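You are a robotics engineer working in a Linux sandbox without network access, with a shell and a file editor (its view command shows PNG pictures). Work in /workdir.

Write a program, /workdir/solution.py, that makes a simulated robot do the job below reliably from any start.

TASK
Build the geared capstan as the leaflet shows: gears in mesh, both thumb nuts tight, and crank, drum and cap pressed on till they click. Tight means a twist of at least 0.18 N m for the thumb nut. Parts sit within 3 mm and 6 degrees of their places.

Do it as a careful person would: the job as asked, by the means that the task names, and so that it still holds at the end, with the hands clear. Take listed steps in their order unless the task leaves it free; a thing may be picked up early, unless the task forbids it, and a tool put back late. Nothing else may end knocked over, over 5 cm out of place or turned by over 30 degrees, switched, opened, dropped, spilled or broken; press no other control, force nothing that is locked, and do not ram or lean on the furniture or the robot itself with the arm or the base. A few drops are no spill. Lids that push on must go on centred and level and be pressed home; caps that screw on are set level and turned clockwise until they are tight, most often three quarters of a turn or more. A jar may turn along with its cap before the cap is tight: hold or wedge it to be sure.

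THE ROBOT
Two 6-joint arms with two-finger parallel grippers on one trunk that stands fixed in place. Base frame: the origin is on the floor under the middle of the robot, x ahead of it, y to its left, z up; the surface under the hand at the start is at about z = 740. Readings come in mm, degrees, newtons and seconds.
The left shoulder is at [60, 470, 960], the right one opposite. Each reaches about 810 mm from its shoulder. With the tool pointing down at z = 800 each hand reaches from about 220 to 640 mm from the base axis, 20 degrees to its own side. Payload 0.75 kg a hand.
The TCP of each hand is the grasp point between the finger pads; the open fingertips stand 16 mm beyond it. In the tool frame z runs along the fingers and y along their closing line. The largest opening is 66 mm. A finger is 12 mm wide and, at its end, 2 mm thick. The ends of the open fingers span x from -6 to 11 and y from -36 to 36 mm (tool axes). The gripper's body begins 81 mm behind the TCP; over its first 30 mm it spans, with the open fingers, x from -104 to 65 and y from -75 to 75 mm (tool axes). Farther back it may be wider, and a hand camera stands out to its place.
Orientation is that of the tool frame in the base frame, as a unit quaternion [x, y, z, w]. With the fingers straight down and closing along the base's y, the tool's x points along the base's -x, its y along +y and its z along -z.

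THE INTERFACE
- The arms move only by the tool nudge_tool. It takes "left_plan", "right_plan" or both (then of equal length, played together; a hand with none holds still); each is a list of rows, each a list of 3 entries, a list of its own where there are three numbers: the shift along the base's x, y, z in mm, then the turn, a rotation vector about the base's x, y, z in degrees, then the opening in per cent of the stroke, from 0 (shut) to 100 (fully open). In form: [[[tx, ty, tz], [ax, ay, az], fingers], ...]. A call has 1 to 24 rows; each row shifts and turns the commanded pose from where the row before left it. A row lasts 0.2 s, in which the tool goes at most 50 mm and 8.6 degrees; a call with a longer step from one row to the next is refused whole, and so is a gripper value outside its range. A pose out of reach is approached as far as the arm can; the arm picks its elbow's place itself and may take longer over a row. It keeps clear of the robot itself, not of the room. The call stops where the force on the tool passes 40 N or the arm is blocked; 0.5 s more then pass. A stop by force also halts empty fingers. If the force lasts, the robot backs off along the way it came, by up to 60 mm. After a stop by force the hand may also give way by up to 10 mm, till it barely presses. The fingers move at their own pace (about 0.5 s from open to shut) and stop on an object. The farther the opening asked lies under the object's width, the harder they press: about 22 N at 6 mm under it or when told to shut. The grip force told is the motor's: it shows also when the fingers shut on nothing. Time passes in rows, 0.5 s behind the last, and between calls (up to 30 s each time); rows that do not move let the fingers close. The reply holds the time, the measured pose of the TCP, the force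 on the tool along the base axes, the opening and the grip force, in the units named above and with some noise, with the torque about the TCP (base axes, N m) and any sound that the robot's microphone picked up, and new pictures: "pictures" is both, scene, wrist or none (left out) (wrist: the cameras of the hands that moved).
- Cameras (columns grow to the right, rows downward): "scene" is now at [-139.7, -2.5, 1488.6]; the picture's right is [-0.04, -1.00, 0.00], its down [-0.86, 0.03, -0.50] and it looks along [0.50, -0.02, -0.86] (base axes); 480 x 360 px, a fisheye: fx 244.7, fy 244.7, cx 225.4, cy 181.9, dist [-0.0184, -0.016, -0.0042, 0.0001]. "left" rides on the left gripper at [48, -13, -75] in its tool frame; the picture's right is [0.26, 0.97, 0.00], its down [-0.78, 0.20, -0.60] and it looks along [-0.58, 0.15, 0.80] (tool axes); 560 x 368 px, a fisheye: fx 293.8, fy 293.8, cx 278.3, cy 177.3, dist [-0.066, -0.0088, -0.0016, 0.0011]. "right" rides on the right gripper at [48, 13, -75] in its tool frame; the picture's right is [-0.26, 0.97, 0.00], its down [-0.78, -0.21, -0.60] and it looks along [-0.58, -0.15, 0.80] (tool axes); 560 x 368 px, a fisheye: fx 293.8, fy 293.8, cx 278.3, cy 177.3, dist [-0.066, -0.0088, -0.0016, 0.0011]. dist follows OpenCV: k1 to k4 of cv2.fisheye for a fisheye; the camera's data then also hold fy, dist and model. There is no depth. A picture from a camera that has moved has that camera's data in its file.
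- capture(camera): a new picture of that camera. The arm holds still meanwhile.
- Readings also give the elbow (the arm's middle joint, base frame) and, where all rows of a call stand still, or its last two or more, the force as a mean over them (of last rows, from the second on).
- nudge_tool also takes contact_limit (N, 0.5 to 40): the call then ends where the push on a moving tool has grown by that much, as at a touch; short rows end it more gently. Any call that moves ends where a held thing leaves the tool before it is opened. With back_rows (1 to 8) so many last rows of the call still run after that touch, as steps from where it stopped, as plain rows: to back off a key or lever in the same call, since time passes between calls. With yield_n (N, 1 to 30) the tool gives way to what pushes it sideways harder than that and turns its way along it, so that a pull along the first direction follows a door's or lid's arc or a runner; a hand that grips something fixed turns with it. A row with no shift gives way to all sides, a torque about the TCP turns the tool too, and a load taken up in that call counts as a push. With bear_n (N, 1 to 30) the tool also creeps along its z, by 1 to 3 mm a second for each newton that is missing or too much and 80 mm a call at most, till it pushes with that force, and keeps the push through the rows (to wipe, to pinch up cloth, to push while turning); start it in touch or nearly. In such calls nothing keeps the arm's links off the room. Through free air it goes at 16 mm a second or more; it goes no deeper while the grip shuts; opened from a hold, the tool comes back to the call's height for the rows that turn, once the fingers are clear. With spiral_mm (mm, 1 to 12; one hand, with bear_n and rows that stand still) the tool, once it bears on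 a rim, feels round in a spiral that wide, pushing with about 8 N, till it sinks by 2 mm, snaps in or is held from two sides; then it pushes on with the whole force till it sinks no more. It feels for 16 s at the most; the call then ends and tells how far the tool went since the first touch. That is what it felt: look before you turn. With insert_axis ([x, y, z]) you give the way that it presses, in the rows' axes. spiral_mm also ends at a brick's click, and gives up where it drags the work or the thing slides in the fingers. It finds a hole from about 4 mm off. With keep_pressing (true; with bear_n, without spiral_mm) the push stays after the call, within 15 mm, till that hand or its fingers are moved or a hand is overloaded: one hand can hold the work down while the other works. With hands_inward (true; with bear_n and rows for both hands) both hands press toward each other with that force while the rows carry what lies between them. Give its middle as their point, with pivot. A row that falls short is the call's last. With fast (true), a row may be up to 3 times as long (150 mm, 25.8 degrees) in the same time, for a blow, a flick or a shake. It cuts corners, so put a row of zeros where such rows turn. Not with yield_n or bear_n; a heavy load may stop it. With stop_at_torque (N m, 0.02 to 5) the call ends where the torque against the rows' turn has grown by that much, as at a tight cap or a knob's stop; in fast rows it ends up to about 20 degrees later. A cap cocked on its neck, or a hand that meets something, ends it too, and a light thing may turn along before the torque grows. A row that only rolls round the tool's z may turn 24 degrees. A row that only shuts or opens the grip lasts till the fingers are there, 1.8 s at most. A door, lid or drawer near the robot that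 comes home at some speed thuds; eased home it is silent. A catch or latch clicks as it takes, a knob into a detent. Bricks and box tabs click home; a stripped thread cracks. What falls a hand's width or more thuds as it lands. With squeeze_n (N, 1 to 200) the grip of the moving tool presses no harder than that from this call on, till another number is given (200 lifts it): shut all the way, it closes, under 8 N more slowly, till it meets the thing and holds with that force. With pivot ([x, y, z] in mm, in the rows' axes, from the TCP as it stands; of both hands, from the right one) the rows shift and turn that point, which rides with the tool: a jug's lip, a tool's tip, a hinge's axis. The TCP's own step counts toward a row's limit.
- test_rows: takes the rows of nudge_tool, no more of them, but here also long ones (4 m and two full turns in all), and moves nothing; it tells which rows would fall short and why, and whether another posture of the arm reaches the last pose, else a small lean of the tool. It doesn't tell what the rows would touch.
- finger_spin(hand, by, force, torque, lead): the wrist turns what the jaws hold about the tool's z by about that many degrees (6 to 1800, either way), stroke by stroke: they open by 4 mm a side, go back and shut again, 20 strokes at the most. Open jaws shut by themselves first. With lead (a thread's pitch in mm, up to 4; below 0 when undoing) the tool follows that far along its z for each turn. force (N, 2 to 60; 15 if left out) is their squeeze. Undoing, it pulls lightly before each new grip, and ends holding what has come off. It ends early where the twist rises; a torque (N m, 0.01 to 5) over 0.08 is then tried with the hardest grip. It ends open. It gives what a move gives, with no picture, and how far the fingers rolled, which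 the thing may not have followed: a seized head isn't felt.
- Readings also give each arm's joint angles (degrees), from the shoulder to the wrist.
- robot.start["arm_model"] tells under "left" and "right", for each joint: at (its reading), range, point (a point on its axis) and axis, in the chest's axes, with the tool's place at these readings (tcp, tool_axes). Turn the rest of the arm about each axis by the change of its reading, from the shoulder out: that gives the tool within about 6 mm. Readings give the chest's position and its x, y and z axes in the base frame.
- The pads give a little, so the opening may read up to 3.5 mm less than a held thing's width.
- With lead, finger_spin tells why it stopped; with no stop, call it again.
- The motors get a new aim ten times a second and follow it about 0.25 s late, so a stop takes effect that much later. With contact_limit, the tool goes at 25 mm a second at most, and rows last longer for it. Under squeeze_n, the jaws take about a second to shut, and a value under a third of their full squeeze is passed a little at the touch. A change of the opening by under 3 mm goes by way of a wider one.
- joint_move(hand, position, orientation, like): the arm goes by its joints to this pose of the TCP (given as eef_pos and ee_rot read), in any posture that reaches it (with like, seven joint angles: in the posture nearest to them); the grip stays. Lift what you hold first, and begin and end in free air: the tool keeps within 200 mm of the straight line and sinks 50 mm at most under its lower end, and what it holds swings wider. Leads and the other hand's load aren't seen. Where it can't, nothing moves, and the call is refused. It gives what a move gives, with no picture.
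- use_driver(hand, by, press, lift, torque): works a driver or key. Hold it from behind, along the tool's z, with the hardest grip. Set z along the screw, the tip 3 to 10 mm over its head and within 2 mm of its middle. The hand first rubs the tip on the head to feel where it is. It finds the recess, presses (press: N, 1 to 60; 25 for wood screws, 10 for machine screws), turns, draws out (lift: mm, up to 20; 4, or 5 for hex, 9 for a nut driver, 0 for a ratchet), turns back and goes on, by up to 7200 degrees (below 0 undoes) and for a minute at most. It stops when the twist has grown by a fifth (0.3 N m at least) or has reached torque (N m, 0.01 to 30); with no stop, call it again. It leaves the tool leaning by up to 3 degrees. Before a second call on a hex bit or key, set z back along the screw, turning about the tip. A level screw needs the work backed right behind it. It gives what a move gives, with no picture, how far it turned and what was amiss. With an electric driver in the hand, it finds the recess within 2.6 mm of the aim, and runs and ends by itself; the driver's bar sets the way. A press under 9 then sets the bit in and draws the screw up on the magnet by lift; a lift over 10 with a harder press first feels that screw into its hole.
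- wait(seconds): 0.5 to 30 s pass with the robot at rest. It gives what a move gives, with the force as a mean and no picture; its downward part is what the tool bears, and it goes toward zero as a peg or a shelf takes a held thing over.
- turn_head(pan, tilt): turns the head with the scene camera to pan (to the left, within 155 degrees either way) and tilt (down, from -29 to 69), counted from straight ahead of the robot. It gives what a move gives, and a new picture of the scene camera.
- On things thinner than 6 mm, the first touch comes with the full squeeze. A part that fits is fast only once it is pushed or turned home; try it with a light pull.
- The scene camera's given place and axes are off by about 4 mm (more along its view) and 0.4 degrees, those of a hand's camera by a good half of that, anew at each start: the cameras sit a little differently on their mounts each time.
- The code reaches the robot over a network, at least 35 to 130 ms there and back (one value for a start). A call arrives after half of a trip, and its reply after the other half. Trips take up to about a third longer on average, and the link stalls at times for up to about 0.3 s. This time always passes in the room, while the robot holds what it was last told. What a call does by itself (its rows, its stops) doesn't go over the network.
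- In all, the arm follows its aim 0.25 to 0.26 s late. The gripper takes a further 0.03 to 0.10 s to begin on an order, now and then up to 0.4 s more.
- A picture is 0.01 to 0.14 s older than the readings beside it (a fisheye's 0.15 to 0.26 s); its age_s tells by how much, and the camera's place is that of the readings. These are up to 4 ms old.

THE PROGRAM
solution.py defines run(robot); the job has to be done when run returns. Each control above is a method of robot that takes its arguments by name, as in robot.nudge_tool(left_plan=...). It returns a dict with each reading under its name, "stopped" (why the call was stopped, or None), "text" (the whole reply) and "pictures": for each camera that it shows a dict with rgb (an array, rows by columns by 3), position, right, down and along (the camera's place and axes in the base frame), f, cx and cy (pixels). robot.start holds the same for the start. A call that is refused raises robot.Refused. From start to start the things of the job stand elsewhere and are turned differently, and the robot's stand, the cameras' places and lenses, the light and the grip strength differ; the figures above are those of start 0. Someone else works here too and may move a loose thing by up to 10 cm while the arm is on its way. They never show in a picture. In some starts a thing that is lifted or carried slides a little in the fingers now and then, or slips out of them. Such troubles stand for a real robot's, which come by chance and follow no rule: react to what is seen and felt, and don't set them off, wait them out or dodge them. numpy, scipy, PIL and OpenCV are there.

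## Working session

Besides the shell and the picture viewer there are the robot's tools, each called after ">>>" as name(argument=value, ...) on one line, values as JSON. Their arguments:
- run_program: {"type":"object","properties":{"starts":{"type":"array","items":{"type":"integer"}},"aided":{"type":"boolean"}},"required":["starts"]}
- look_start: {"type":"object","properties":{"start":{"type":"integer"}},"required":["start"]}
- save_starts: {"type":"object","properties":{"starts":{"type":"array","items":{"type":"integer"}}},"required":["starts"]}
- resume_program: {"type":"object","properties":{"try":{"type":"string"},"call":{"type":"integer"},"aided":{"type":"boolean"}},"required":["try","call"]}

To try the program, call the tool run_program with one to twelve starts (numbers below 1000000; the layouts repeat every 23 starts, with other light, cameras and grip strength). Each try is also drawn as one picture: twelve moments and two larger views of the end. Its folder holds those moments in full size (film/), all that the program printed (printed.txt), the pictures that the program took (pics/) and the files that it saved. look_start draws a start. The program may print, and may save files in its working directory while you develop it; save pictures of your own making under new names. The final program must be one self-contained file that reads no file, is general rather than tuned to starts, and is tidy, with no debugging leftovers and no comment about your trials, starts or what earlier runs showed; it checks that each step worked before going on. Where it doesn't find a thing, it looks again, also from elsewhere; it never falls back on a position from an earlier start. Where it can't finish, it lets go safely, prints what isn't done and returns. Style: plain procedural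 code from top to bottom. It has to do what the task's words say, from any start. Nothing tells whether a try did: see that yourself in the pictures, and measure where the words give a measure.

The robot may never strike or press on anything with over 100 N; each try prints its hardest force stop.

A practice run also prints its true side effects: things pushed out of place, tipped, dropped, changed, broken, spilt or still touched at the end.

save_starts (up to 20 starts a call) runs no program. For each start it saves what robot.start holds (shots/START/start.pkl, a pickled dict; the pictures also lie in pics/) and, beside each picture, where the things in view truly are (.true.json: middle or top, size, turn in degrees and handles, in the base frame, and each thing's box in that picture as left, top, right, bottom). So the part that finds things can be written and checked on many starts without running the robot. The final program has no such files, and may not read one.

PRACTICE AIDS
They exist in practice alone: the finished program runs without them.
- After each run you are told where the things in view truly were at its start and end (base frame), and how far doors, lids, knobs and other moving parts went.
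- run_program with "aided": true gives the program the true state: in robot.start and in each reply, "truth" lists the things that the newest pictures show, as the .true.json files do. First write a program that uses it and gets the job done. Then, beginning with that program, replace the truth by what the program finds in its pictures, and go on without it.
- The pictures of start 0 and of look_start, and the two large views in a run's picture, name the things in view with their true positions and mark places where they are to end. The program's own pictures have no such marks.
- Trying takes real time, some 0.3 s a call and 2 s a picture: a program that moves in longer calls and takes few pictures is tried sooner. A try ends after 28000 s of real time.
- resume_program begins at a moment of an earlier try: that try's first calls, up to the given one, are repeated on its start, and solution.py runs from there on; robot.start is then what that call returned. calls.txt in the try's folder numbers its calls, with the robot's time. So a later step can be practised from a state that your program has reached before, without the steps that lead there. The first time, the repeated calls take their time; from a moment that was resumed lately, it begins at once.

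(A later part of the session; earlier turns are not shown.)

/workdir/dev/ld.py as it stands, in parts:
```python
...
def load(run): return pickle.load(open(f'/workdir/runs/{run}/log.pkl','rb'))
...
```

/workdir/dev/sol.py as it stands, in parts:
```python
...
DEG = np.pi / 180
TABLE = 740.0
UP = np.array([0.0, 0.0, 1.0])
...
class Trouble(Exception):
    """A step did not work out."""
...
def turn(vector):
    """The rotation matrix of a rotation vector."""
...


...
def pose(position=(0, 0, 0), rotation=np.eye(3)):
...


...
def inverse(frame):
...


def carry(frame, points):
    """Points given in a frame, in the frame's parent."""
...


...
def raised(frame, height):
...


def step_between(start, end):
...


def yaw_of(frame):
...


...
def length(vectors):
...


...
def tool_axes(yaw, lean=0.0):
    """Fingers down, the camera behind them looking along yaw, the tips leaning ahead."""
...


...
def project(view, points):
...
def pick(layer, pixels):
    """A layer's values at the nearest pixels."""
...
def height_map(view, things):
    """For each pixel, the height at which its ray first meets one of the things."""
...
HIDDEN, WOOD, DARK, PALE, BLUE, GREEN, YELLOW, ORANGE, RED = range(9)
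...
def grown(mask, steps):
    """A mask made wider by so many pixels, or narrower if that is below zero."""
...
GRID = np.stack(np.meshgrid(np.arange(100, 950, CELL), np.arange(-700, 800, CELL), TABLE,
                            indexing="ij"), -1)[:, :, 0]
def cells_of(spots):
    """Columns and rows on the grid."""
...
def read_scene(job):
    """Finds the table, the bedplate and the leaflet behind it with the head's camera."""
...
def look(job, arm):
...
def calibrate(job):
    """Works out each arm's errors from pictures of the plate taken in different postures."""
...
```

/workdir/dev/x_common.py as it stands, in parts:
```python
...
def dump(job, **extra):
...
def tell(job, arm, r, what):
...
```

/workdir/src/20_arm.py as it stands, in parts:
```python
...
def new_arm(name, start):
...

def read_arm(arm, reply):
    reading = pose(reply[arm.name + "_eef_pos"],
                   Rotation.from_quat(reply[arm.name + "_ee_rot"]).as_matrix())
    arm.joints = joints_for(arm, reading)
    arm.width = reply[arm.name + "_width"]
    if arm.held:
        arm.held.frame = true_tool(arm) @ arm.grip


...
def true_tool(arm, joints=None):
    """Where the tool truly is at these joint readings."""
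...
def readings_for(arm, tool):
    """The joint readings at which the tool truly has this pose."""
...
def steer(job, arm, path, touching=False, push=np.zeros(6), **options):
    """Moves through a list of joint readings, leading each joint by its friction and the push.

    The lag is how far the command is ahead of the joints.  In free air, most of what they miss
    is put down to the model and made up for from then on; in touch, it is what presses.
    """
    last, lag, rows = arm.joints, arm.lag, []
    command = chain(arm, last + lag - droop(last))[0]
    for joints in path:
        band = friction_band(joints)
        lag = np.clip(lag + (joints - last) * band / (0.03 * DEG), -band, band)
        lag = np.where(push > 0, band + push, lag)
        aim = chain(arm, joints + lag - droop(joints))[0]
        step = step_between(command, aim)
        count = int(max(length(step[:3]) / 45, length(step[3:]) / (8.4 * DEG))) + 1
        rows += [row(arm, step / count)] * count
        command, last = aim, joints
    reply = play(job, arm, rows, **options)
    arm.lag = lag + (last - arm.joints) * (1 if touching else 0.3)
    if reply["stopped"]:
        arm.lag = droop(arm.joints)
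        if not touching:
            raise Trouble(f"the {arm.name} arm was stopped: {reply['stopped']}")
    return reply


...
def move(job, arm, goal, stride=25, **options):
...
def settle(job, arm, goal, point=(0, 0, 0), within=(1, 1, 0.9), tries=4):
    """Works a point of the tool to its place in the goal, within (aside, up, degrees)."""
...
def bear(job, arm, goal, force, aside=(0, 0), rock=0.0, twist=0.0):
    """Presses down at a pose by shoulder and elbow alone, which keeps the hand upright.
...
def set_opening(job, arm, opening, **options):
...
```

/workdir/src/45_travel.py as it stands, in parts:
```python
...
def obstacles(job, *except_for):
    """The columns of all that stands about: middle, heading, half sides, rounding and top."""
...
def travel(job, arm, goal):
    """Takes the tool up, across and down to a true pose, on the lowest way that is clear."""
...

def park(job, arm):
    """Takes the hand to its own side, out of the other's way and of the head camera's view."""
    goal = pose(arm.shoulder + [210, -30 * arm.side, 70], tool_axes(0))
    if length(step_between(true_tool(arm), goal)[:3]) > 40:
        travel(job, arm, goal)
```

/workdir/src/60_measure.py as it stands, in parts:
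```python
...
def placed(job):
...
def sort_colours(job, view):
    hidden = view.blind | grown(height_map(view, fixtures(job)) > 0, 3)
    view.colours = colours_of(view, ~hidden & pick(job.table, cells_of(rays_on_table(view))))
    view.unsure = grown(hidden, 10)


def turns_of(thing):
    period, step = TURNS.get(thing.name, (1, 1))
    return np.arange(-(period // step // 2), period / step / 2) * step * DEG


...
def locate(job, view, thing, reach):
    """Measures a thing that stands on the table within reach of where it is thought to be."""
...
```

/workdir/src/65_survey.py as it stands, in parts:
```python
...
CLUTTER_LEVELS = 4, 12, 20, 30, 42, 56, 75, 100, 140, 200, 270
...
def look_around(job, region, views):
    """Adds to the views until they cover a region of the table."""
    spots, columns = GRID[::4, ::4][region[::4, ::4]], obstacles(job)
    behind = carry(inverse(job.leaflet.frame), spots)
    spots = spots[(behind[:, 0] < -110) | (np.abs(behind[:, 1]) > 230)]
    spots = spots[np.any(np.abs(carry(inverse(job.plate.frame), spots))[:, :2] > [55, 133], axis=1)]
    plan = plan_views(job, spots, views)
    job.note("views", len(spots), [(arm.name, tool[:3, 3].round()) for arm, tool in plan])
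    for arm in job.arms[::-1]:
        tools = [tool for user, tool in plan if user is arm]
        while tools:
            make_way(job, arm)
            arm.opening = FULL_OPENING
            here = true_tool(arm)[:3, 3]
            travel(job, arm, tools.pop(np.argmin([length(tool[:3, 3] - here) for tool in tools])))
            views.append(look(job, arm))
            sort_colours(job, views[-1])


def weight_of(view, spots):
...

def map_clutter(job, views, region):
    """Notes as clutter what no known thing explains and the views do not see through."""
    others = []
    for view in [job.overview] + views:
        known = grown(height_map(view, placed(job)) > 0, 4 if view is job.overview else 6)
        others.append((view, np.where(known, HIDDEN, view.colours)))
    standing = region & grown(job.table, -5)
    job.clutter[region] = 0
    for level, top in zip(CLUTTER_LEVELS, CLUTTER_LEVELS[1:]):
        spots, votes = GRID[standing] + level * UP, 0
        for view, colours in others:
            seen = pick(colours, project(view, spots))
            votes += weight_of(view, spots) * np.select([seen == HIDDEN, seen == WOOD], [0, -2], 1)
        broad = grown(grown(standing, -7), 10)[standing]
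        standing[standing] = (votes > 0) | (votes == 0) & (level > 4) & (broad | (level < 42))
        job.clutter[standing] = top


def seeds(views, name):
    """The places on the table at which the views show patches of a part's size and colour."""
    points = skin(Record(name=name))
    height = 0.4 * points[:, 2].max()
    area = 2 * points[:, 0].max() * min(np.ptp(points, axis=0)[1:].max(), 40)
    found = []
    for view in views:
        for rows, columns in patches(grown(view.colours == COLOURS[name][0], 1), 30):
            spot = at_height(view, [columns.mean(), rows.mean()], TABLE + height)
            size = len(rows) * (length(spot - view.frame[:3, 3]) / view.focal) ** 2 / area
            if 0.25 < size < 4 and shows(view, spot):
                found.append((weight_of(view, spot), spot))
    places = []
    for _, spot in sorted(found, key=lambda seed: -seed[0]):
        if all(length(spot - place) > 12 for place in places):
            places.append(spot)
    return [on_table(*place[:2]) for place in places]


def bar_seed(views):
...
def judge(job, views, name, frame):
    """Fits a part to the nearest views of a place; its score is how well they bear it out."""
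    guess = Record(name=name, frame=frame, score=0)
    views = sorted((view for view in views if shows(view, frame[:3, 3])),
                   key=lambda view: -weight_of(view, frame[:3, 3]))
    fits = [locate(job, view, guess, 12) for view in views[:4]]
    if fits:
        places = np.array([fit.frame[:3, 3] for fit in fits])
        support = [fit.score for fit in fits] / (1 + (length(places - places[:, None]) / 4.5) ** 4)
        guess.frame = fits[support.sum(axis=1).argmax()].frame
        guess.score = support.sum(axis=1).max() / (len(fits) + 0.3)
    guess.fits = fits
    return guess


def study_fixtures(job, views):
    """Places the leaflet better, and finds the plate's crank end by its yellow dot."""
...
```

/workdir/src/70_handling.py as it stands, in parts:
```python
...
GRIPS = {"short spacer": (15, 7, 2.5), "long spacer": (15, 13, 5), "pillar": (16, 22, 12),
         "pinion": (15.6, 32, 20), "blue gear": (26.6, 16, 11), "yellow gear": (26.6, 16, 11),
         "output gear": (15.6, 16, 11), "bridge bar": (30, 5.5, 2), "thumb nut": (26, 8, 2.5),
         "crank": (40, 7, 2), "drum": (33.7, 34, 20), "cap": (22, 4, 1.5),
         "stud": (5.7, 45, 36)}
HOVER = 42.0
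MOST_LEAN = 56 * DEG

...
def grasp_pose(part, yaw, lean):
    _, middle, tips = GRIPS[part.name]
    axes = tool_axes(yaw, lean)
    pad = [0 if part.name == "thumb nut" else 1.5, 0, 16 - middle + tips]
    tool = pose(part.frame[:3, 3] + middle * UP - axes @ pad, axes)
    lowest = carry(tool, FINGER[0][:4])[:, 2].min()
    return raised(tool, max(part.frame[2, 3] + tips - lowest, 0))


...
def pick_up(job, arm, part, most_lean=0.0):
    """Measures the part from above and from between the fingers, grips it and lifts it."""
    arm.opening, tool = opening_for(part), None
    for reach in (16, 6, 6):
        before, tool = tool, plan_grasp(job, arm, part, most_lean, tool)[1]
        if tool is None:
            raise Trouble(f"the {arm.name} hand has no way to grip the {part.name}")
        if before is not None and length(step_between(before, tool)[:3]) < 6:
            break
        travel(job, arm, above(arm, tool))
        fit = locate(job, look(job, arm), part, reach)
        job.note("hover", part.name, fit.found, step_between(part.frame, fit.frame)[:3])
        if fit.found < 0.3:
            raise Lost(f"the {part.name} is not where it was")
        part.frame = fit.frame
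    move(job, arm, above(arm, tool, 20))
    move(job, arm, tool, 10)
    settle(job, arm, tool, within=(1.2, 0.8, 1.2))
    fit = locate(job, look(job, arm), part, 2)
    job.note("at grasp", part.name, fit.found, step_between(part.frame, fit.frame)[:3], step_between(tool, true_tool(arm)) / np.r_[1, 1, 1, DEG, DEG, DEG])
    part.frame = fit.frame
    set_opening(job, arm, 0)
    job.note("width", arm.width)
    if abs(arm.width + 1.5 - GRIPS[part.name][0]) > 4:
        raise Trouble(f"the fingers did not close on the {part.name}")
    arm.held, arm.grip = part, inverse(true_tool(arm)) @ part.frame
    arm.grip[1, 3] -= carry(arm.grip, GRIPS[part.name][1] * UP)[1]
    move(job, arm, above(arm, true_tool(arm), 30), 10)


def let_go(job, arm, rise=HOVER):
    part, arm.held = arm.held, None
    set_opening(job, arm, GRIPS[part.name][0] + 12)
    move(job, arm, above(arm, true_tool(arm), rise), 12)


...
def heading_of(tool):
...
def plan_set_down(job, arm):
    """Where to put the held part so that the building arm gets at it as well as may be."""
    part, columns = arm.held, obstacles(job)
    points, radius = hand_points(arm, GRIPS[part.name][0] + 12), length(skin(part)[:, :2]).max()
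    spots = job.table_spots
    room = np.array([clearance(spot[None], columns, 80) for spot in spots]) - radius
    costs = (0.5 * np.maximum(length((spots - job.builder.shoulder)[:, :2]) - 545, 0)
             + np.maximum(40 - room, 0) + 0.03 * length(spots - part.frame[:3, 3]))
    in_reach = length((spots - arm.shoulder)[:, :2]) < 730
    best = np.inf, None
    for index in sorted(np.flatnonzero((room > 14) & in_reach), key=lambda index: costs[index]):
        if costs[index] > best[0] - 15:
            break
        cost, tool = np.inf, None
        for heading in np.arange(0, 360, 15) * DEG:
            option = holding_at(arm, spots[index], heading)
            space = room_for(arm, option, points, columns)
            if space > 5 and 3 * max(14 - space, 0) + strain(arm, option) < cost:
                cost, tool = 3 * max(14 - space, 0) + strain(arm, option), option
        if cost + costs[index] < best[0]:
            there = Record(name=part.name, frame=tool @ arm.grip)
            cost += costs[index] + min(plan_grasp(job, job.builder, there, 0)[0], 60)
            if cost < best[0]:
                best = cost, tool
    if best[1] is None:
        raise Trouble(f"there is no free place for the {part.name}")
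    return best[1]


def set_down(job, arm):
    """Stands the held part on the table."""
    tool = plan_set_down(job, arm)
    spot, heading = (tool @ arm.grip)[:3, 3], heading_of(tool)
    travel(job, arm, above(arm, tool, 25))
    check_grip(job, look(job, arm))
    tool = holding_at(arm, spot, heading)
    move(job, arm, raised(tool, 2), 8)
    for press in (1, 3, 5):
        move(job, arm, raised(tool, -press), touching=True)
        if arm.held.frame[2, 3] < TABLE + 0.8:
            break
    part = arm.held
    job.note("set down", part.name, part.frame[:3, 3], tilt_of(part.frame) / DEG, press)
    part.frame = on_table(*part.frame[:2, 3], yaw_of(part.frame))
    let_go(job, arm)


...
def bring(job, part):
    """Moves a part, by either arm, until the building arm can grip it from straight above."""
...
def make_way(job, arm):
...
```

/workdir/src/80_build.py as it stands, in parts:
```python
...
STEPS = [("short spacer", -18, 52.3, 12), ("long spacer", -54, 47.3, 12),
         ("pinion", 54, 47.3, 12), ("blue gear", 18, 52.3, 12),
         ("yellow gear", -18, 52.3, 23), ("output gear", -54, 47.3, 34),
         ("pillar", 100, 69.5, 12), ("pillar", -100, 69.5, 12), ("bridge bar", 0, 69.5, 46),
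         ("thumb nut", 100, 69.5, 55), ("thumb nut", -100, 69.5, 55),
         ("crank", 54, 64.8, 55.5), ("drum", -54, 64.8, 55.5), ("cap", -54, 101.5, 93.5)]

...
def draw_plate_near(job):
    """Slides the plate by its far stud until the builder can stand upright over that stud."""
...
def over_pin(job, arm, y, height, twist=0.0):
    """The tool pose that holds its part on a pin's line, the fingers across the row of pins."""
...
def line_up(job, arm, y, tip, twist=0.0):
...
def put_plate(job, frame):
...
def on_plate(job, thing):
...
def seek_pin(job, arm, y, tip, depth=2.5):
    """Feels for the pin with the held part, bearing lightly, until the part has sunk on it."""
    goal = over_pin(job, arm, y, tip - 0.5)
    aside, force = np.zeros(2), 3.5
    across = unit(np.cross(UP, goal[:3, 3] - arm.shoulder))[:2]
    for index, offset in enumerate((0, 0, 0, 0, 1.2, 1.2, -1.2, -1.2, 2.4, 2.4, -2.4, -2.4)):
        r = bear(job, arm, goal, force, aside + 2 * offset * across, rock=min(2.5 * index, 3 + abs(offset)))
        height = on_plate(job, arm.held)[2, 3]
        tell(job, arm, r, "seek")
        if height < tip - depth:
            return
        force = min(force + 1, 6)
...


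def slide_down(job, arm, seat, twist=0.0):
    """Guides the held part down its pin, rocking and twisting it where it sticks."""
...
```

View /workdir/dev/v.png

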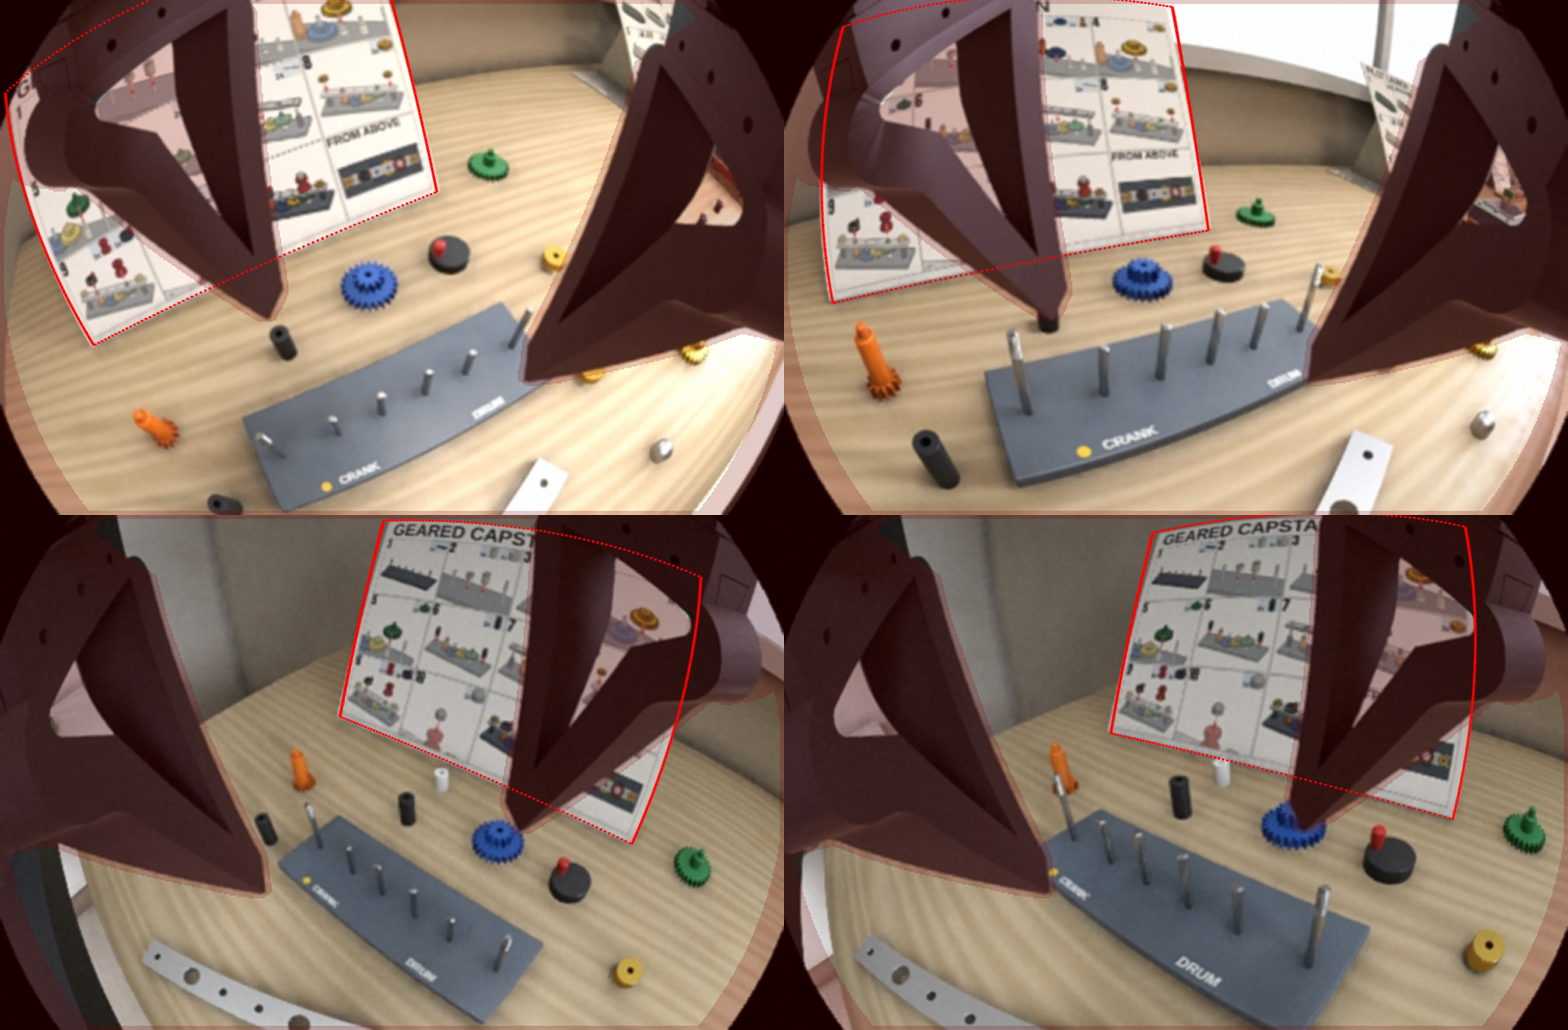

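```bash
cd /workdir; python3 - <<'E'
def sub(f,a,b):
    s=open(f).read(); assert s.count(a)==1,(f,a,s.count(a)); open(f,'w').write(s.replace(a,b))
f='src/65_survey.py'
sub(f,'''    fits = [locate(job, view, guess, 12) for view in views[:4]]
    if fits:
        places = np.array([fit.frame[:3, 3] for fit in fits])
        support = [fit.score for fit in fits] / (1 + (length(places - places[:, None]) / 4.5) ** 4)
''','''    fits = [locate(job, view, guess, 12) for view in views[:4]]
    if fits:
        places = np.array([fit.frame[:3, 3] for fit in fits])
        sides = np.array([view.arm.side for view in views[:4]])
        apart = length(places - places[:, None]) / np.where(sides == sides[:, None], 4.5, 11)
        support = [fit.score for fit in fits] / (1 + apart ** 4)
''')
sub(f,'''    guess.fits = fits
''','')
sub(f,'''            views.append(look(job, arm))
            sort_colours(job, views[-1])
''','''            views.append(inspect(job, arm))
''')
sub(f,'''    spots, columns = GRID[::4, ::4][region[::4, ::4]], obstacles(job)
''','''    spots = GRID[::4, ::4][region[::4, ::4]]
''')
s=open(f).read()
a=s.index('def map_clutter'); b=s.index('def seeds')
s=s[:a]+'''def map_clutter(job, views, region):
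    """Notes as clutter what no known thing explains and the views do not see through."""
    unexplained = [np.where(grown(height_map(view, placed(job)) > 0, 5), HIDDEN, view.colours)
                   for view in views]
    standing = region & grown(job.table, -5)
    for level, top in zip(CLUTTER_LEVELS, CLUTTER_LEVELS[1:]):
        spots, votes = GRID[standing] + level * UP, 0
        for view, colours in zip(views, unexplained):
            seen = pick(colours, project(view, spots))
            votes += weight_of(view, spots) * np.select([seen == HIDDEN, seen == WOOD], [0, -2], 1)
        if level == CLUTTER_LEVELS[0]:
            job.clutter[region] = 0
            standing[standing] = votes > 0
        else:
            broad = grown(grown(standing, -7), 10)[standing]
            standing[standing] = (votes > 0) | (votes == 0) & (broad | (level < 42))
        job.clutter[standing] = top


'''+s[b:]
s+='''

def identify(job, views, region):
    """Gives a place to each loose part that has none or was thought to be in the region."""
    def within(frame):
        return pick(region, cells_of(frame[:3, 3]))

    wanted = [part for part in job.parts
              if part.seat is None and (part.frame is None or within(part.frame))]
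    for part in wanted:
        part.frame = None
    guesses = [judge(job, views, name, frame) for name in sorted({part.name for part in wanted})
               for frame in ([bar_seed(views)] if name == "bridge bar" else seeds(views, name))]
    for guess in sorted(guesses, key=lambda guess: -guess.score):
        part = next((part for part in wanted if part.name == guess.name and part.frame is None), None)
        if part and guess.score > 0.25 and all(
                length(other.frame[:2, 3] - guess.frame[:2, 3]) > 14 for other in placed(job)):
            part.frame = guess.frame
            job.note("is", part.name, guess.score, part.frame[:2, 3])


def survey(job, middle, radius, views=()):
    """Looks over the table around a place, and finds the parts and the clutter there."""
    region, views = job.table & (length(GRID - middle) < radius), list(views)
    look_around(job, region, views)
    identify(job, views, region)
    map_clutter(job, views + [job.overview], region)


def find(job, part, place):
    """Looks for a part near the place where it was, and then farther and farther off."""
    for radius in (160, 320, 1000):
        survey(job, place, radius)
        if part.frame is not None:
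            return
    raise Trouble(f"the {part.name} is not to be found")
'''
open(f,'w').write(s)
sub('src/60_measure.py','''    view.unsure = grown(hidden, 10)
''','''    view.unsure = grown(hidden, 10)
    return view


def inspect(job, arm):
    return sort_colours(job, look(job, arm))
''')
f='src/20_arm.py'
sub(f,'''            read_arm(arm, reply)
    job.log''','''            read_arm(arm, reply)
    job.clicks += "snap" in reply["text"]
    job.log''')
sub(f,'''        count = int(max(length(step[:3]) / 45, length(step[3:]) / (8.4 * DEG))) + 1
''','''        share = max(length(step[:3]) / 45, length(step[3:]) / (8.4 * DEG))
        count = int(share / (3 if options.get("fast") else 1)) + 1
''')
f='src/70_handling.py'
sub(f,'''    pad = [0 if part.name == "thumb nut" else 1.5, 0, 16 - middle + tips]
    tool = pose(part.frame[:3, 3] + middle * UP - axes @ pad, axes)
''','''    tool = pose(part.frame[:3, 3] + middle * UP - axes @ [PAD_X, 0, 16 - middle + tips], axes)
''')
sub(f,'''HOVER = 42.0
''','''PAD_X = 2.5  # the middle of the finger pads in the tool frame
HOVER = 42.0
''')
sub(f,'''        fit = locate(job, look(job, arm), part, reach)
        job.note("hover", part.name, fit.found, step_between(part.frame, fit.frame)[:3])
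        if fit.found < 0.3:
''','''        fit = locate(job, inspect(job, arm), part, reach)
        job.note("hover", part.name, fit.found, fit.score, step_between(part.frame, fit.frame)[:3])
        if fit.score < 0.2:
''')
sub(f,'''    fit = locate(job, look(job, arm), part, 2)
    job.note("at grasp", part.name, fit.found,''','''    fit = locate(job, inspect(job, arm), part, 2)
    job.note("at grasp", part.name, fit.found, fit.score,''')
sub(f,'''    spots = job.table_spots
''','''    spots = GRID[::2, ::2][grown(job.table, -8)[::2, ::2]]
    spots = spots[length((spots - arm.shoulder)[:, :2]) < 730]
''')
sub(f,'''    in_reach = length((spots - arm.shoulder)[:, :2]) < 730
''','')
sub(f,'np.flatnonzero((room > 14) & in_reach)','np.flatnonzero(room > 14)')
sub(f,'''    for press in (1, 3, 5):
        move(job, arm, raised(tool, -press), touching=True)
        if arm.held.frame[2, 3] < TABLE + 0.8:
            break
    part = arm.held
''','''    for press in (1.5, 2.5, 3.5, 5):
        bear(job, arm, raised(tool, -1), press)
        if arm.held.frame[2, 3] < TABLE + 0.8:
            break
    part = arm.held
''')
sub(f,'''    part, arm.held = arm.held, None
    set_opening''','''    part, arm.held = arm.held, None
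    move(job, arm, true_tool(arm), touching=True)
    set_opening''')
f='src/80_build.py'
sub(f,'''("crank", 54, 64.8, 55.5), ("drum", -54, 64.8, 55.5), ("cap", -54, 101.5, 93.5)]''','''("crank", 54, 64.8, 57), ("drum", -54, 64.8, 57), ("cap", -54, 103, 96)]
PRESSED = "crank", "drum", "cap"
THREAD_START, PITCH = 61.0, 1.0''')
sub(f,'''    aside, force = np.zeros(2), 3.5
''','''    aside, force, clicks = np.zeros(2), 3.5, job.clicks
''')
sub(f,'''        if height < tip - depth:
''','''        if height < tip - depth or job.clicks > clicks:
''')
s=open(f).read()
s+='''

def press_home(job, arm, seat, clicks):
    """Presses the held part harder and harder until it has clicked."""
    for force in (6, 8, 11, 14):
        r = bear(job, arm, raised(true_tool(arm), -0.5), force, rock=1.5 * (job.clicks == clicks))
        tell(job, arm, r, "press")
        if job.clicks > clicks:
            return
    raise Trouble(f"the {arm.held.name} does not click")


def screw_down(job, arm, y, seat):
    """Turns the nut down its stud, stroke by stroke, until its twist tells that it is tight."""
    def around_stud(heading):
        axes = tool_axes(heading)
        tips = max(THREAD_START - PITCH * total / (2 * np.pi), seat + 0.8) + 2
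        return job.plate.frame @ pose([0, y, tips] - axes @ [PAD_X, 0, 16], axes)

    def heading_now():
        return heading_of(inverse(job.plate.frame) @ true_tool(arm))

    def roll(angle, stride, **options):
        angles = np.linspace(0, angle, int(np.ceil(abs(angle) / stride)) + 1)[1:]
        path = [readings_for(arm, around_stud(heading)) for heading in heading_now() - angles]
        return steer(job, arm, path, touching=True, **options)

    nut, total, stops = arm.held, 0.0, 0
    for force in (4, 5, 6):
        if on_plate(job, nut)[2, 3] > THREAD_START + 1:
            r = bear(job, arm, over_pin(job, arm, y, THREAD_START), force, rock=2)
            tell(job, arm, r, "nut down")
    for stroke in range(24):
        if stroke:
            arm.held = None
            set_opening(job, arm, 50)
            roll(-95 * DEG - arm.joints[5], 24 * DEG, fast=True)
            settle(job, arm, around_stud(heading_now()), (PAD_X, 0, 10), (1, 1, 1.5), 3)
            set_opening(job, arm, 0)
            if abs(arm.width + 1 - GRIPS[nut.name][0]) > 3:
                raise Trouble("the fingers have lost the thumb nut")
        before = arm.joints[5]
        stroke = 56 * DEG if stops else min(150 * DEG - before, 184 * DEG)
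        reply = roll(stroke, 8 * DEG, stop_at_torque=0.26 if stops else 0.17)
        total += arm.joints[5] - before
        job.note("stroke", total / DEG, (arm.joints[5] - before) / DEG, reply["left_moment"], reply["left_wrist_force"], arm.width, carry(inverse(job.plate.frame) @ true_tool(arm), [PAD_X, 0, 16]), (reply["stopped"] or "")[:60], [l for l in reply['text'].split('\\n') if l.startswith('heard')])
        stops = stops + 1 if reply["stopped"] else 0
        if stops == 3:
            arm.held = nut
            return
    raise Trouble("the thumb nut does not get tight")


def mount(job, part, y, tip, seat):
    """Puts the part that the builder holds on its pin, makes it fast if it is to be, and lets go."""
    arm, clicks = job.builder, job.clicks
    line_up(job, arm, y, tip)
    job.mark()
    seek_pin(job, arm, y, tip)
    if part.name == "thumb nut":
        screw_down(job, arm, y, seat)
    elif part.name in PRESSED:
        press_home(job, arm, seat, clicks)
    elif not slide_down(job, arm, seat, 4 * DEG):
        raise Trouble(f"the {part.name} does not go down to its seat")
    part.seat = pose((0, y, seat), turn(yaw_of(on_plate(job, part)) * UP))
    let_go(job, arm)
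    put_plate(job, job.plate.frame)
'''
open(f,'w').write(s)
E
cat > src/90_main.py <<'E'


# ---------------------------------------------------------------- the job

def new_job(robot):
    plate, leaflet, *parts = things = [Record(name=name, frame=None, seat=None) for name in (
        "bedplate", "leaflet", *(step[0] for step in STEPS))]
    arms = [new_arm(name, robot.start) for name in ("left", "right")]
    return Record(robot=robot, arms=arms, builder=arms[0], plate=plate, leaflet=leaflet, parts=parts,
                  things=things, clutter=np.zeros(GRID.shape[:2]), clicks=0)


def get_ready(job):
    """Finds the plate, calibrates the arms on it, finds the parts and draws the plate into reach."""
    for arm in job.arms:
        move(job, arm, rest_pose(arm), 35)
    read_scene(job)
    map_clutter(job, [job.overview], job.table)
    views = calibrate(job)
    study_fixtures(job, views)
    survey(job, job.plate.frame[:3, 3], 490, [sort_colours(job, view) for view in views])
    job.mark()
    make_way(job, job.builder)
    draw_plate_near(job)


def next_part(job, name):
    """The loose part of this name that is handiest for the builder."""
    def distance(part):
        return np.inf if part.frame is None else length(part.frame[:3, 3] - job.builder.shoulder)

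    return min((part for part in job.parts if part.name == name and part.seat is None), key=distance)


def do_step(job, name, y, tip, seat):
    part = next_part(job, name)
    place = job.plate.frame[:3, 3]
    for attempt in range(3):
        try:
            if part.frame is None:
                find(job, part, place)
            if not job.builder.held:
                bring(job, part)
                make_way(job, job.builder)
                pick_up(job, job.builder, part)
            mount(job, part, job.crank_end * y, tip, seat)
            return
        except Lost as trouble:
            print(trouble)
            place, part.frame = part.frame[:3, 3], None
E
python3 - <<'E'
def sub(f,a,b):
    s=open(f).read(); assert s.count(a)==1,(f,a,s.count(a)); open(f,'w').write(s.replace(a,b))
sub('/workdir/src/45_travel.py','''def park(job, arm):
    """Takes the hand to its own side, out of the other's way and of the head camera's view."""
    goal = pose(arm.shoulder + [210, -30 * arm.side, 70], tool_axes(0))
    if length(step_between(true_tool(arm), goal)[:3]) > 40:
        travel(job, arm, goal)
''','''def rest_pose(arm):
    """A pose on the hand's own side, out of the other's way and of the head camera's view."""
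    return pose(arm.shoulder + [210, -30 * arm.side, 70], tool_axes(0))


def park(job, arm):
    if length(step_between(true_tool(arm), rest_pose(arm))[:3]) > 40:
        travel(job, arm, rest_pose(arm))
''')
E
cat > dev/x_full.py <<'E'
def hook(job):
    out = open('notes.txt', 'w'); job.LOG = []; job.n = getattr(job, 'n', 0); job.tag = getattr(job, 'tag', '')
    def note(*a): print('[%d]' % job.n, *[round(x, 2) if isinstance(x, float) else x for x in a], file=out, flush=True)
    def log(control, arguments, reply):
        job.n += 1
        job.LOG.append((job.tag, dict(reply, control=control, arguments=arguments, n=job.n, arms=[dict(error=a.error.copy(), mount=a.mount.copy(), lag=a.lag.copy()) for a in job.arms],
                                      things=[(t.name, t.frame, t.seat) for t in job.things] if reply.get('pictures') else None)))
        heard = [l for l in reply['text'].split('\n') if l.startswith('heard')]
        if (heard and heard != ['heard: snap']) or (reply.get('stopped') and 'stop_at_torque' not in arguments): note('!!', heard, reply.get('stopped'))
    def mark():
        state = {k: v for k, v in vars(job).items() if k not in ('robot', 'note', 'log', 'LOG', 'mark')}
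        pickle.dump(state, open('state_%d.pkl' % job.n, 'wb')); note('checkpoint')
    job.note, job.log, job.mark = note, log, mark
    return job
RESUME = None
def run(robot):
    job = new_job(robot)
    if RESUME:
        vars(job).update(pickle.load(open(RESUME, 'rb')))
        for arm in job.arms: read_arm(arm, robot.start)
    hook(job)
    try:
        if not RESUME: job.step = 0; job.tag = 'ready'; get_ready(job)
        while job.step < len(STEPS):
            job.tag = STEPS[job.step][0]; job.note('=====', job.tag, job.LOG[-1][1]['clock'] if job.LOG else '')
            if not job.builder.held: job.mark()
            do_step(job, *STEPS[job.step])
            look(job, job.builder)
            job.step += 1
        park(job, job.builder)
    except Trouble as e:
        job.note('TROUBLE', e); print(job.tag, e)
        for arm in job.arms: look(job, arm)
    finally: dump(job)
E
dev/build.sh dev/x_common.py dev/x_full.py
```

```text
(no output)
```

>>> run_program(starts=[24,26,29,34], aided=true)

```text
start 24: the program ran to its end; ended at 1175 s after 645 calls; force stops 1, the hardest at 40 N; side effects: none; picture: runs/023_start24/film.png
truly, at the start (base frame, mm): drive pinion middle [469.0, 331.0, 766.0], turned -40.0 degrees; double gear middle [674.0, 385.0, 750.0], turned 44.0 degrees; double gear middle [635.0, -294.0, 750.0], turned -172.0 degrees; output gear middle [525.0, -264.0, 755.0], turned -122.0 degrees; short spacer middle [294.0, 251.0, 745.0], turned -142.0 degrees; long spacer middle [352.0, 81.0, 751.0], turned -167.0 degrees; bridge pillar middle [319.0, 359.0, 757.0], turned -46.0 degrees; bridge pillar middle [585.0, 211.0, 757.0], turned -158.0 degrees; bridge bar middle [288.0, 84.0, 744.0], turned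 -95.0 degrees; thumb nut middle [253.0, -188.0, 747.0], turned -63.0 degrees; thumb nut middle [537.0, -133.0, 747.0], turned -94.0 degrees; hand crank middle [464.0, -115.0, 754.0], turned -147.0 degrees; capstan drum middle [593.0, 74.0, 763.0], turned 38.0 degrees; drum cap middle [553.0, -57.0, 748.0], turned -59.0 degrees; capstan bedplate middle [445.0, 100.0, 775.0], turned -90.0 degrees; launch motor middle [270.0, -361.0, 750.0], turned -96.0 degrees
truly, at the end (base frame, mm): double gear middle [436.0, 143.0, 762.0], turned -67.0 degrees; double gear middle [426.0, 108.0, 773.0], turned 144.0 degrees; output gear middle [416.0, 74.0, 789.0], turned 176.0 degrees; bridge pillar middle [404.0, 30.0, 769.0], turned 75.0 degrees; bridge bar middle [431.0, 126.0, 790.0], turned -106.0 degrees; thumb nut middle [404.0, 29.0, 802.0], turned -177.0 degrees; hand crank middle [464.0, -115.0, 754.0], turned -147.0 degrees; capstan drum middle [593.0, 74.0, 763.0], turned 38.0 degrees; drum cap middle [553.0, -57.0, 748.0], turned -59.0 degrees; capstan bedplate middle [431.0, 126.0, 775.0], turned -106.0 degrees; steering servo middle [265.0, -450.0, 753.0], turned -82.0 degrees; launch motor middle [270.0, -361.0, 750.0], turned -96.0 degrees; trim weight middle [345.0, -465.0, 748.0], turned -95.0 degrees; launch battery middle [345.0, -370.0, 750.0], turned -86.0 degrees; deck bollard middle [440.0, -450.0, 750.0], turned -90.0 degrees; main deck middle [295.0, -635.0, 758.0], turned -88.0 degrees
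thumb nut the fingers have lost the thumb nut

start 26: the program ran to its end; ended at 749 s after 418 calls; force stops 0; side effects: none; picture: runs/023_start26/film.png
truly, at the start (base frame, mm): drive pinion middle [492.0, 438.0, 766.0], turned -52.0 degrees; double gear middle [561.0, 343.0, 750.0], turned -131.0 degrees; double gear middle [550.0, 38.0, 750.0], turned 50.0 degrees; output gear middle [515.0, -72.0, 755.0], turned 159.0 degrees; short spacer middle [537.0, 186.0, 745.0], turned -104.0 degrees; long spacer middle [440.0, 410.0, 751.0], turned -56.0 degrees; bridge pillar middle [408.0, 351.0, 757.0], turned -139.0 degrees; bridge pillar middle [306.0, 317.0, 757.0], turned -72.0 degrees; bridge bar middle [326.0, 91.0, 744.0], turned 98.0 degrees; thumb nut middle [320.0, -110.0, 747.0], turned -163.0 degrees; thumb nut middle [255.0, 147.0, 747.0], turned 4.0 degrees; hand crank middle [567.0, -214.0, 754.0], turned -72.0 degrees; capstan drum middle [363.0, -284.0, 763.0], turned 4.0 degrees; drum cap middle [423.0, -83.0, 748.0], turned 76.0 degrees; capstan bedplate middle [445.0, 100.0, 775.0], turned -90.0 degrees; launch motor middle [271.0, -360.0, 750.0], turned -96.0 degrees
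truly, at the end (base frame, mm): drive pinion middle [474.0, 179.0, 778.0], turned -180.0 degrees; double gear middle [464.0, 144.0, 762.0], turned 94.0 degrees; double gear middle [454.0, 110.0, 773.0], turned -55.0 degrees; output gear middle [444.0, 75.0, 789.0], turned -175.0 degrees; bridge pillar middle [431.0, 31.0, 769.0], turned 95.0 degrees; bridge bar middle [460.0, 127.0, 790.0], turned 74.0 degrees; thumb nut middle [320.0, -110.0, 747.0], turned -163.0 degrees; thumb nut middle [487.0, 223.0, 802.0], turned 135.0 degrees; hand crank middle [567.0, -214.0, 754.0], turned -72.0 degrees; capstan drum middle [363.0, -284.0, 763.0], turned 4.0 degrees; drum cap middle [423.0, -83.0, 748.0], turned 76.0 degrees; capstan bedplate middle [459.0, 127.0, 775.0], turned -106.0 degrees; steering servo middle [265.0, -450.0, 753.0], turned -82.0 degrees; launch motor middle [271.0, -360.0, 750.0], turned -96.0 degrees; trim weight middle [345.0, -465.0, 748.0], turned -95.0 degrees; launch battery middle [345.0, -370.0, 750.0], turned -86.0 degrees
thumb nut the fingers have lost the thumb nut

start 29: the program ran to its end; ended at 1424 s after 789 calls; force stops 1, the hardest at 40 N; side effects: gc drum is still touched; gc head is still touched; picture: runs/023_start29/film.png
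truly, at the start (base frame, mm): drive pinion middle [565.0, 445.0, 766.0], turned -111.0 degrees; double gear middle [387.0, 557.0, 750.0], turned 18.0 degrees; double gear middle [674.0, 244.0, 750.0], turned 24.0 degrees; output gear middle [586.0, -147.0, 755.0], turned 128.0 degrees; long spacer middle [614.0, 383.0, 751.0], turned -173.0 degrees; bridge pillar middle [473.0, 307.0, 757.0], turned -90.0 degrees; bridge pillar middle [710.0, 331.0, 757.0], turned -18.0 degrees; bridge bar middle [413.0, 228.0, 744.0], turned 92.0 degrees; thumb nut middle [425.0, -202.0, 747.0], turned -110.0 degrees; thumb nut middle [589.0, -30.0, 747.0], turned 77.0 degrees; hand crank middle [647.0, 51.0, 754.0], turned 4.0 degrees; capstan drum middle [453.0, -29.0, 763.0], turned 129.0 degrees; drum cap middle [654.0, -54.0, 748.0], turned -131.0 degrees; capstan bedplate middle [545.0, 200.0, 775.0], turned -90.0 degrees; launch motor middle [370.0, -261.0, 750.0], turned -96.0 degrees; launch battery middle [445.0, -270.0, 750.0], turned -86.0 degrees
truly, at the end (base frame, mm): double gear middle [526.0, 223.0, 762.0], turned -150.0 degrees; double gear middle [522.0, 188.0, 773.0], turned -84.0 degrees; output gear middle [517.0, 153.0, 789.0], turned 91.0 degrees; long spacer middle [517.0, 152.0, 763.0], turned 61.0 degrees; bridge pillar middle [510.0, 106.0, 769.0], turned -145.0 degrees; bridge bar middle [524.0, 206.0, 790.0], turned -98.0 degrees; thumb nut middle [511.0, 106.0, 802.0], turned 138.0 degrees; hand crank middle [531.0, 259.0, 812.0], turned -92.0 degrees; capstan drum middle [518.0, 155.0, 820.0], turned 2.0 degrees; drum cap middle [521.0, 172.0, 843.0], turned 162.0 degrees; capstan bedplate middle [524.0, 205.0, 775.0], turned -97.0 degrees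; steering servo middle [365.0, -350.0, 753.0], turned -82.0 degrees; main deck middle [395.0, -535.0, 758.0], turned -88.0 degrees; capstan leaflet middle [853.0, 202.0, 873.0], turned -85.0 degrees; trim weight middle [445.0, -365.0, 748.0], turned -95.0 degrees; launch motor middle [370.0, -261.0, 750.0], turned -96.0 degrees
the thumb nut is not where it was
cap the cap does not click

start 34: the program ran to its end; ended at 1305 s after 755 calls; force stops 0; side effects: none; picture: runs/023_start34/film.png
truly, at the start (base frame, mm): drive pinion middle [551.0, 285.0, 766.0], turned -87.0 degrees; double gear middle [643.0, 286.0, 750.0], turned 70.0 degrees; double gear middle [613.0, 25.0, 750.0], turned 27.0 degrees; output gear middle [562.0, -154.0, 755.0], turned 154.0 degrees; short spacer middle [457.0, 447.0, 745.0], turned -138.0 degrees; long spacer middle [319.0, 327.0, 751.0], turned 18.0 degrees; bridge pillar middle [395.0, 141.0, 757.0], turned -171.0 degrees; bridge pillar middle [300.0, 402.0, 757.0], turned -149.0 degrees; bridge bar middle [330.0, 95.0, 744.0], turned -96.0 degrees; thumb nut middle [498.0, -66.0, 747.0], turned 51.0 degrees; thumb nut middle [349.0, -166.0, 747.0], turned -90.0 degrees; hand crank middle [431.0, -272.0, 754.0], turned -180.0 degrees; capstan drum middle [403.0, -184.0, 763.0], turned -114.0 degrees; drum cap middle [393.0, 21.0, 748.0], turned 46.0 degrees; capstan bedplate middle [495.0, 100.0, 775.0], turned -90.0 degrees; launch motor middle [320.0, -361.0, 750.0], turned -96.0 degrees
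truly, at the end (base frame, mm): drive pinion middle [487.0, 179.0, 778.0], turned 119.0 degrees; double gear middle [477.0, 144.0, 762.0], turned -52.0 degrees; double gear middle [466.0, 110.0, 773.0], turned -93.0 degrees; output gear middle [455.0, 75.0, 789.0], turned 23.0 degrees; bridge pillar middle [441.0, 32.0, 769.0], turned 78.0 degrees; bridge bar middle [471.0, 128.0, 790.0], turned -107.0 degrees; thumb nut middle [501.0, 222.0, 802.0], turned -61.0 degrees; thumb nut middle [441.0, 31.0, 802.0], turned 157.0 degrees; hand crank middle [487.0, 179.0, 812.0], turned 116.0 degrees; capstan drum middle [455.0, 75.0, 820.0], turned 174.0 degrees; drum cap middle [455.0, 75.0, 844.0], turned -76.0 degrees; steering servo middle [315.0, -450.0, 753.0], turned -82.0 degrees; launch motor middle [320.0, -361.0, 750.0], turned -96.0 degrees; trim weight middle [395.0, -465.0, 748.0], turned -95.0 degrees; launch battery middle [395.0, -370.0, 750.0], turned -86.0 degrees; main deck middle [345.0, -635.0, 758.0], turned -88.0 degrees
```

```bash
cd /workdir/runs; for s in 24 26; do echo "--- $s"; grep -n "!!" 023_start$s/notes.txt | cut -c1-250; grep -E "stroke|nut down|TROUBLE" 023_start$s/notes.txt | tail -19 | cut -c1-190; done; echo "--- 29"; grep "!!" 023_start29/notes.txt | cut -c1-250;  tail -22 023_start29/notes.txt | cut -c1-190
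```

```text
--- 24
243:[643] !! [] stopped in row 1 (left hand): the force on the tool passed its limit at 40 N (the readings are from after the stop); the commanded pose is now the measured one
[528] stroke 274.8 183.48 [0.18, 0.19, 0.17] [13.0, -15.7, -0.8] 24.6 [ -0.36 -99.63  62.64]  []
[534] stroke 458.68 183.88 [0.16, 0.21, 0.14] [12.6, -14.4, 0.1] 24.6 [ -0.02 -99.46  62.37]  []
[539] stroke 642.47 183.79 [0.28, 0.1, 0.11] [14.2, -16.8, -2.5] 24.6 [  0.21 -99.83  61.15]  []
[545] stroke 826.02 183.55 [0.1, 0.18, 0.15] [13.5, -14.9, -1.1] 24.6 [  0.23 -99.87  61.73]  []
[549] stroke 1009.87 183.85 [0.13, 0.16, 0.13] [13.5, -16.8, -0.5] 25.0 [   0.08 -100.34   60.69]  []
[556] stroke 1193.3 183.44 [-0.17, 0.02, 0.13] [3.3, -2.4, 0.5] 25.0 [  -0.02 -100.18   59.93]  []
[563] stroke 1377.39 184.09 [0.17, 0.19, 0.15] [13.7, -14.7, 0.2] 25.0 [  -1.14 -100.04   59.83]  []
[569] stroke 1561.17 183.77 [0.01, 0.12, 0.2] [12.4, -14.7, -1.3] 24.6 [  -1.75 -100.41   59.15]  []
[576] stroke 1744.78 183.61 [0.29, 0.28, 0.13] [13.4, -15.8, -2.1] 24.3 [  -1.21 -100.61   58.56]  []
[583] stroke 1928.64 183.87 [-0.16, -0.17, 0.12] [-8.9, 11.4, -6.8] 24.6 [  -1.29 -100.9    57.86]  []
[590] stroke 2112.45 183.8 [-0.16, -0.21, 0.13] [11.1, -15.1, -2.1] 24.6 [  -1.12 -102.25   55.04]  []
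[595] stroke 2192.81 80.36 [-0.02, 0.09, -0.29] [2.2, -2.5, -0.6] 24.6 [   0.19 -100.77   57.66] stopped in row 11 (left hand): the torque grew by the amount []
[602] stroke 2248.44 55.63 [-0.28, -0.11, 0.27] [-14.1, 16.8, 5.3] 23.4 [  -8.37 -101.45   59.79]  []
[609] stroke 2250.92 2.48 [-0.07, -0.03, -0.26] [2.5, -0.8, 0.0] 25.0 [ -0.03 -99.35  58.22] stopped in row 3 (left hand): the torque grew by the amount  []
[616] stroke 2306.65 55.73 [-0.05, -0.05, 0.35] [-14.0, 18.2, -0.6] 24.6 [   0.05 -101.     62.22]  []
[623] stroke 2312.33 5.68 [-0.13, -0.03, -0.22] [6.0, -6.7, 2.2] 25.0 [  2.47 -99.39  58.45] stopped in row 3 (left hand): the torque grew by the amount  []
[630] stroke 2368.01 55.68 [0.18, 0.17, 0.29] [-6.3, 8.9, 1.6] 24.6 [   1.5  -101.68   65.62]  []
[637] stroke 2487.48 119.47 [0.04, 0.11, -0.05] [-1.5, 2.6, -0.5] 0.0 [  -4.93 -116.41   62.03] stopped in row 17 (left hand): the held thing left the tool; []
[643] TROUBLE the fingers have lost the thumb nut
--- 26
[340] nut down t 576.1 [-0.13 98.4  58.25] F [7.2, -5.8, 4.9] M [0.04, 0.0, 0.14] w 24.7  []
[341] stroke 90.45 90.45 [0.07, 0.17, 0.19] [8.7, -7.6, -3.6] 24.7 [ -0.71 100.43  62.79]  []
[347] stroke 272.99 182.54 [0.13, 0.22, 0.18] [7.7, -5.3, -0.4] 24.3 [ -0.89 100.58  62.08]  []
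[354] stroke 455.91 182.92 [0.12, 0.17, 0.17] [7.5, -5.1, 0.0] 24.3 [ -1.13 100.38  61.08]  []
[358] stroke 638.97 183.05 [0.02, -0.2, 0.11] [3.4, -2.4, 0.0] 24.5 [ -0.99 100.    61.36]  []
[365] stroke 822.33 183.36 [-0.2, -0.29, 0.18] [2.2, -0.5, -2.2] 24.3 [  0.2  100.82  60.98]  []
[372] stroke 1005.47 183.14 [-0.01, -0.08, 0.1] [4.3, -2.4, -4.7] 24.5 [  0.27 100.66  59.79]  []
[379] stroke 1188.22 182.76 [0.14, 0.04, 0.06] [9.3, -6.5, -5.5] 24.5 [ -0.81 100.26  58.3 ]  []
[385] stroke 1370.84 182.62 [-0.12, -0.22, 0.12] [6.2, -3.4, -5.6] 24.5 [ -0.06 101.14  58.48]  []
[391] stroke 1554.31 183.47 [0.22, 0.25, 0.11] [9.8, -6.3, -4.4] 24.5 [ -0.14 100.5   58.12]  []
[396] stroke 1737.65 183.34 [0.02, -0.17, 0.13] [7.2, -4.9, -4.2] 24.8 [  0.52 101.48  57.3 ]  []
[403] stroke 1920.7 183.05 [0.22, 0.15, 0.12] [11.6, -5.8, -5.9] 24.8 [  0.3  101.81  56.12]  []
[410] stroke 2103.84 183.13 [0.07, -0.06, 0.16] [8.6, -5.5, -4.6] 24.8 [ -0.74 101.76  54.61]  []
[416] TROUBLE the fingers have lost the thumb nut
--- 29
[630] !! [] stopped in row 1 (left hand): the force on the tool passed its limit at 40 N (the readings are from after the stop); the commanded pose is now the measured one
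[745] checkpoint
[749] hover cap 0.47 0.42 [12.37  4.84 -0.44]
[751] hover cap 0.49 0.44 [-0.53 -0.11  0.21]
[758] at grasp cap 0.39 0.12 [1.12 0.04 0.32] [ 0.54  0.34  2.29  0.45 -0.09 -0.12]
[759] width 20.6
[762] held cap 0.62 [-0.11  0.48 -1.33 -0.03  1.27  4.76]
[764] set down cap [409.99  58.83 739.68] 0.05 1.5
[771] hover cap 0.43 0.34 [-1.34 -2.78  0.05]
[774] at grasp cap 0.24 0.16 [ 1.61 -0.4  -0.07] [ 0.49 -0.05 -0.76 -0.05 -0.07  0.17]
[775] width 21.0
[778] held cap 0.2 [ 0.79 -0.09 -0.53  0.01  0.24 -0.02]
[778] plate 0.94 227.85 [ 0.15  0.   -0.26 -0.01 -0.   -0.12]
[779] checkpoint
[780] seek t 1404.0 [  0.27 -54.31 103.8 ] F [3.8, -3.3, 9.0] M [0.19, 0.1, 0.08] w 21.0  ['stops so far: 1, the hardest at 40 N']
[781] seek t 1406.6 [ -0.11 -52.81 103.46] F [7.6, -4.8, 10.6] M [0.02, 0.06, -0.05] w 21.0  ['stops so far: 1, the hardest at 40 N']
[782] seek t 1409.2 [ -1.25 -54.23 102.86] F [5.0, -2.5, 10.4] M [0.08, -0.12, -0.11] w 21.0  ['stops so far: 1, the hardest at 40 N']
[783] seek t 1411.8 [ -0.66 -50.58  99.6 ] F [-1.4, 1.6, 6.4] M [-0.07, -0.04, -0.03] w 20.9  ['stops so far: 1, the hardest at 40 N']
[784] press t 1414.4 [ -1.71 -47.5   98.08] F [1.3, -0.1, 9.7] M [0.08, -0.05, 0.11] w 20.8  ['stops so far: 1, the hardest at 40 N']
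[785] press t 1417.2 [ -3.23 -44.19  96.41] F [1.2, 0.2, 10.2] M [0.12, 0.06, 0.07] w 20.8  ['stops so far: 1, the hardest at 40 N']
[786] press t 1419.9 [ -2.72 -41.66  95.46] F [0.5, 2.7, 13.0] M [-0.09, -0.19, -0.02] w 20.8  ['stops so far: 1, the hardest at 40 N']
[787] press t 1422.5 [ -1.48 -40.24  94.9 ] F [2.8, 0.2, 16.6] M [-0.17, -0.22, 0.01] w 20.8  ['stops so far: 1, the hardest at 40 N']
[787] TROUBLE the cap does not click
```

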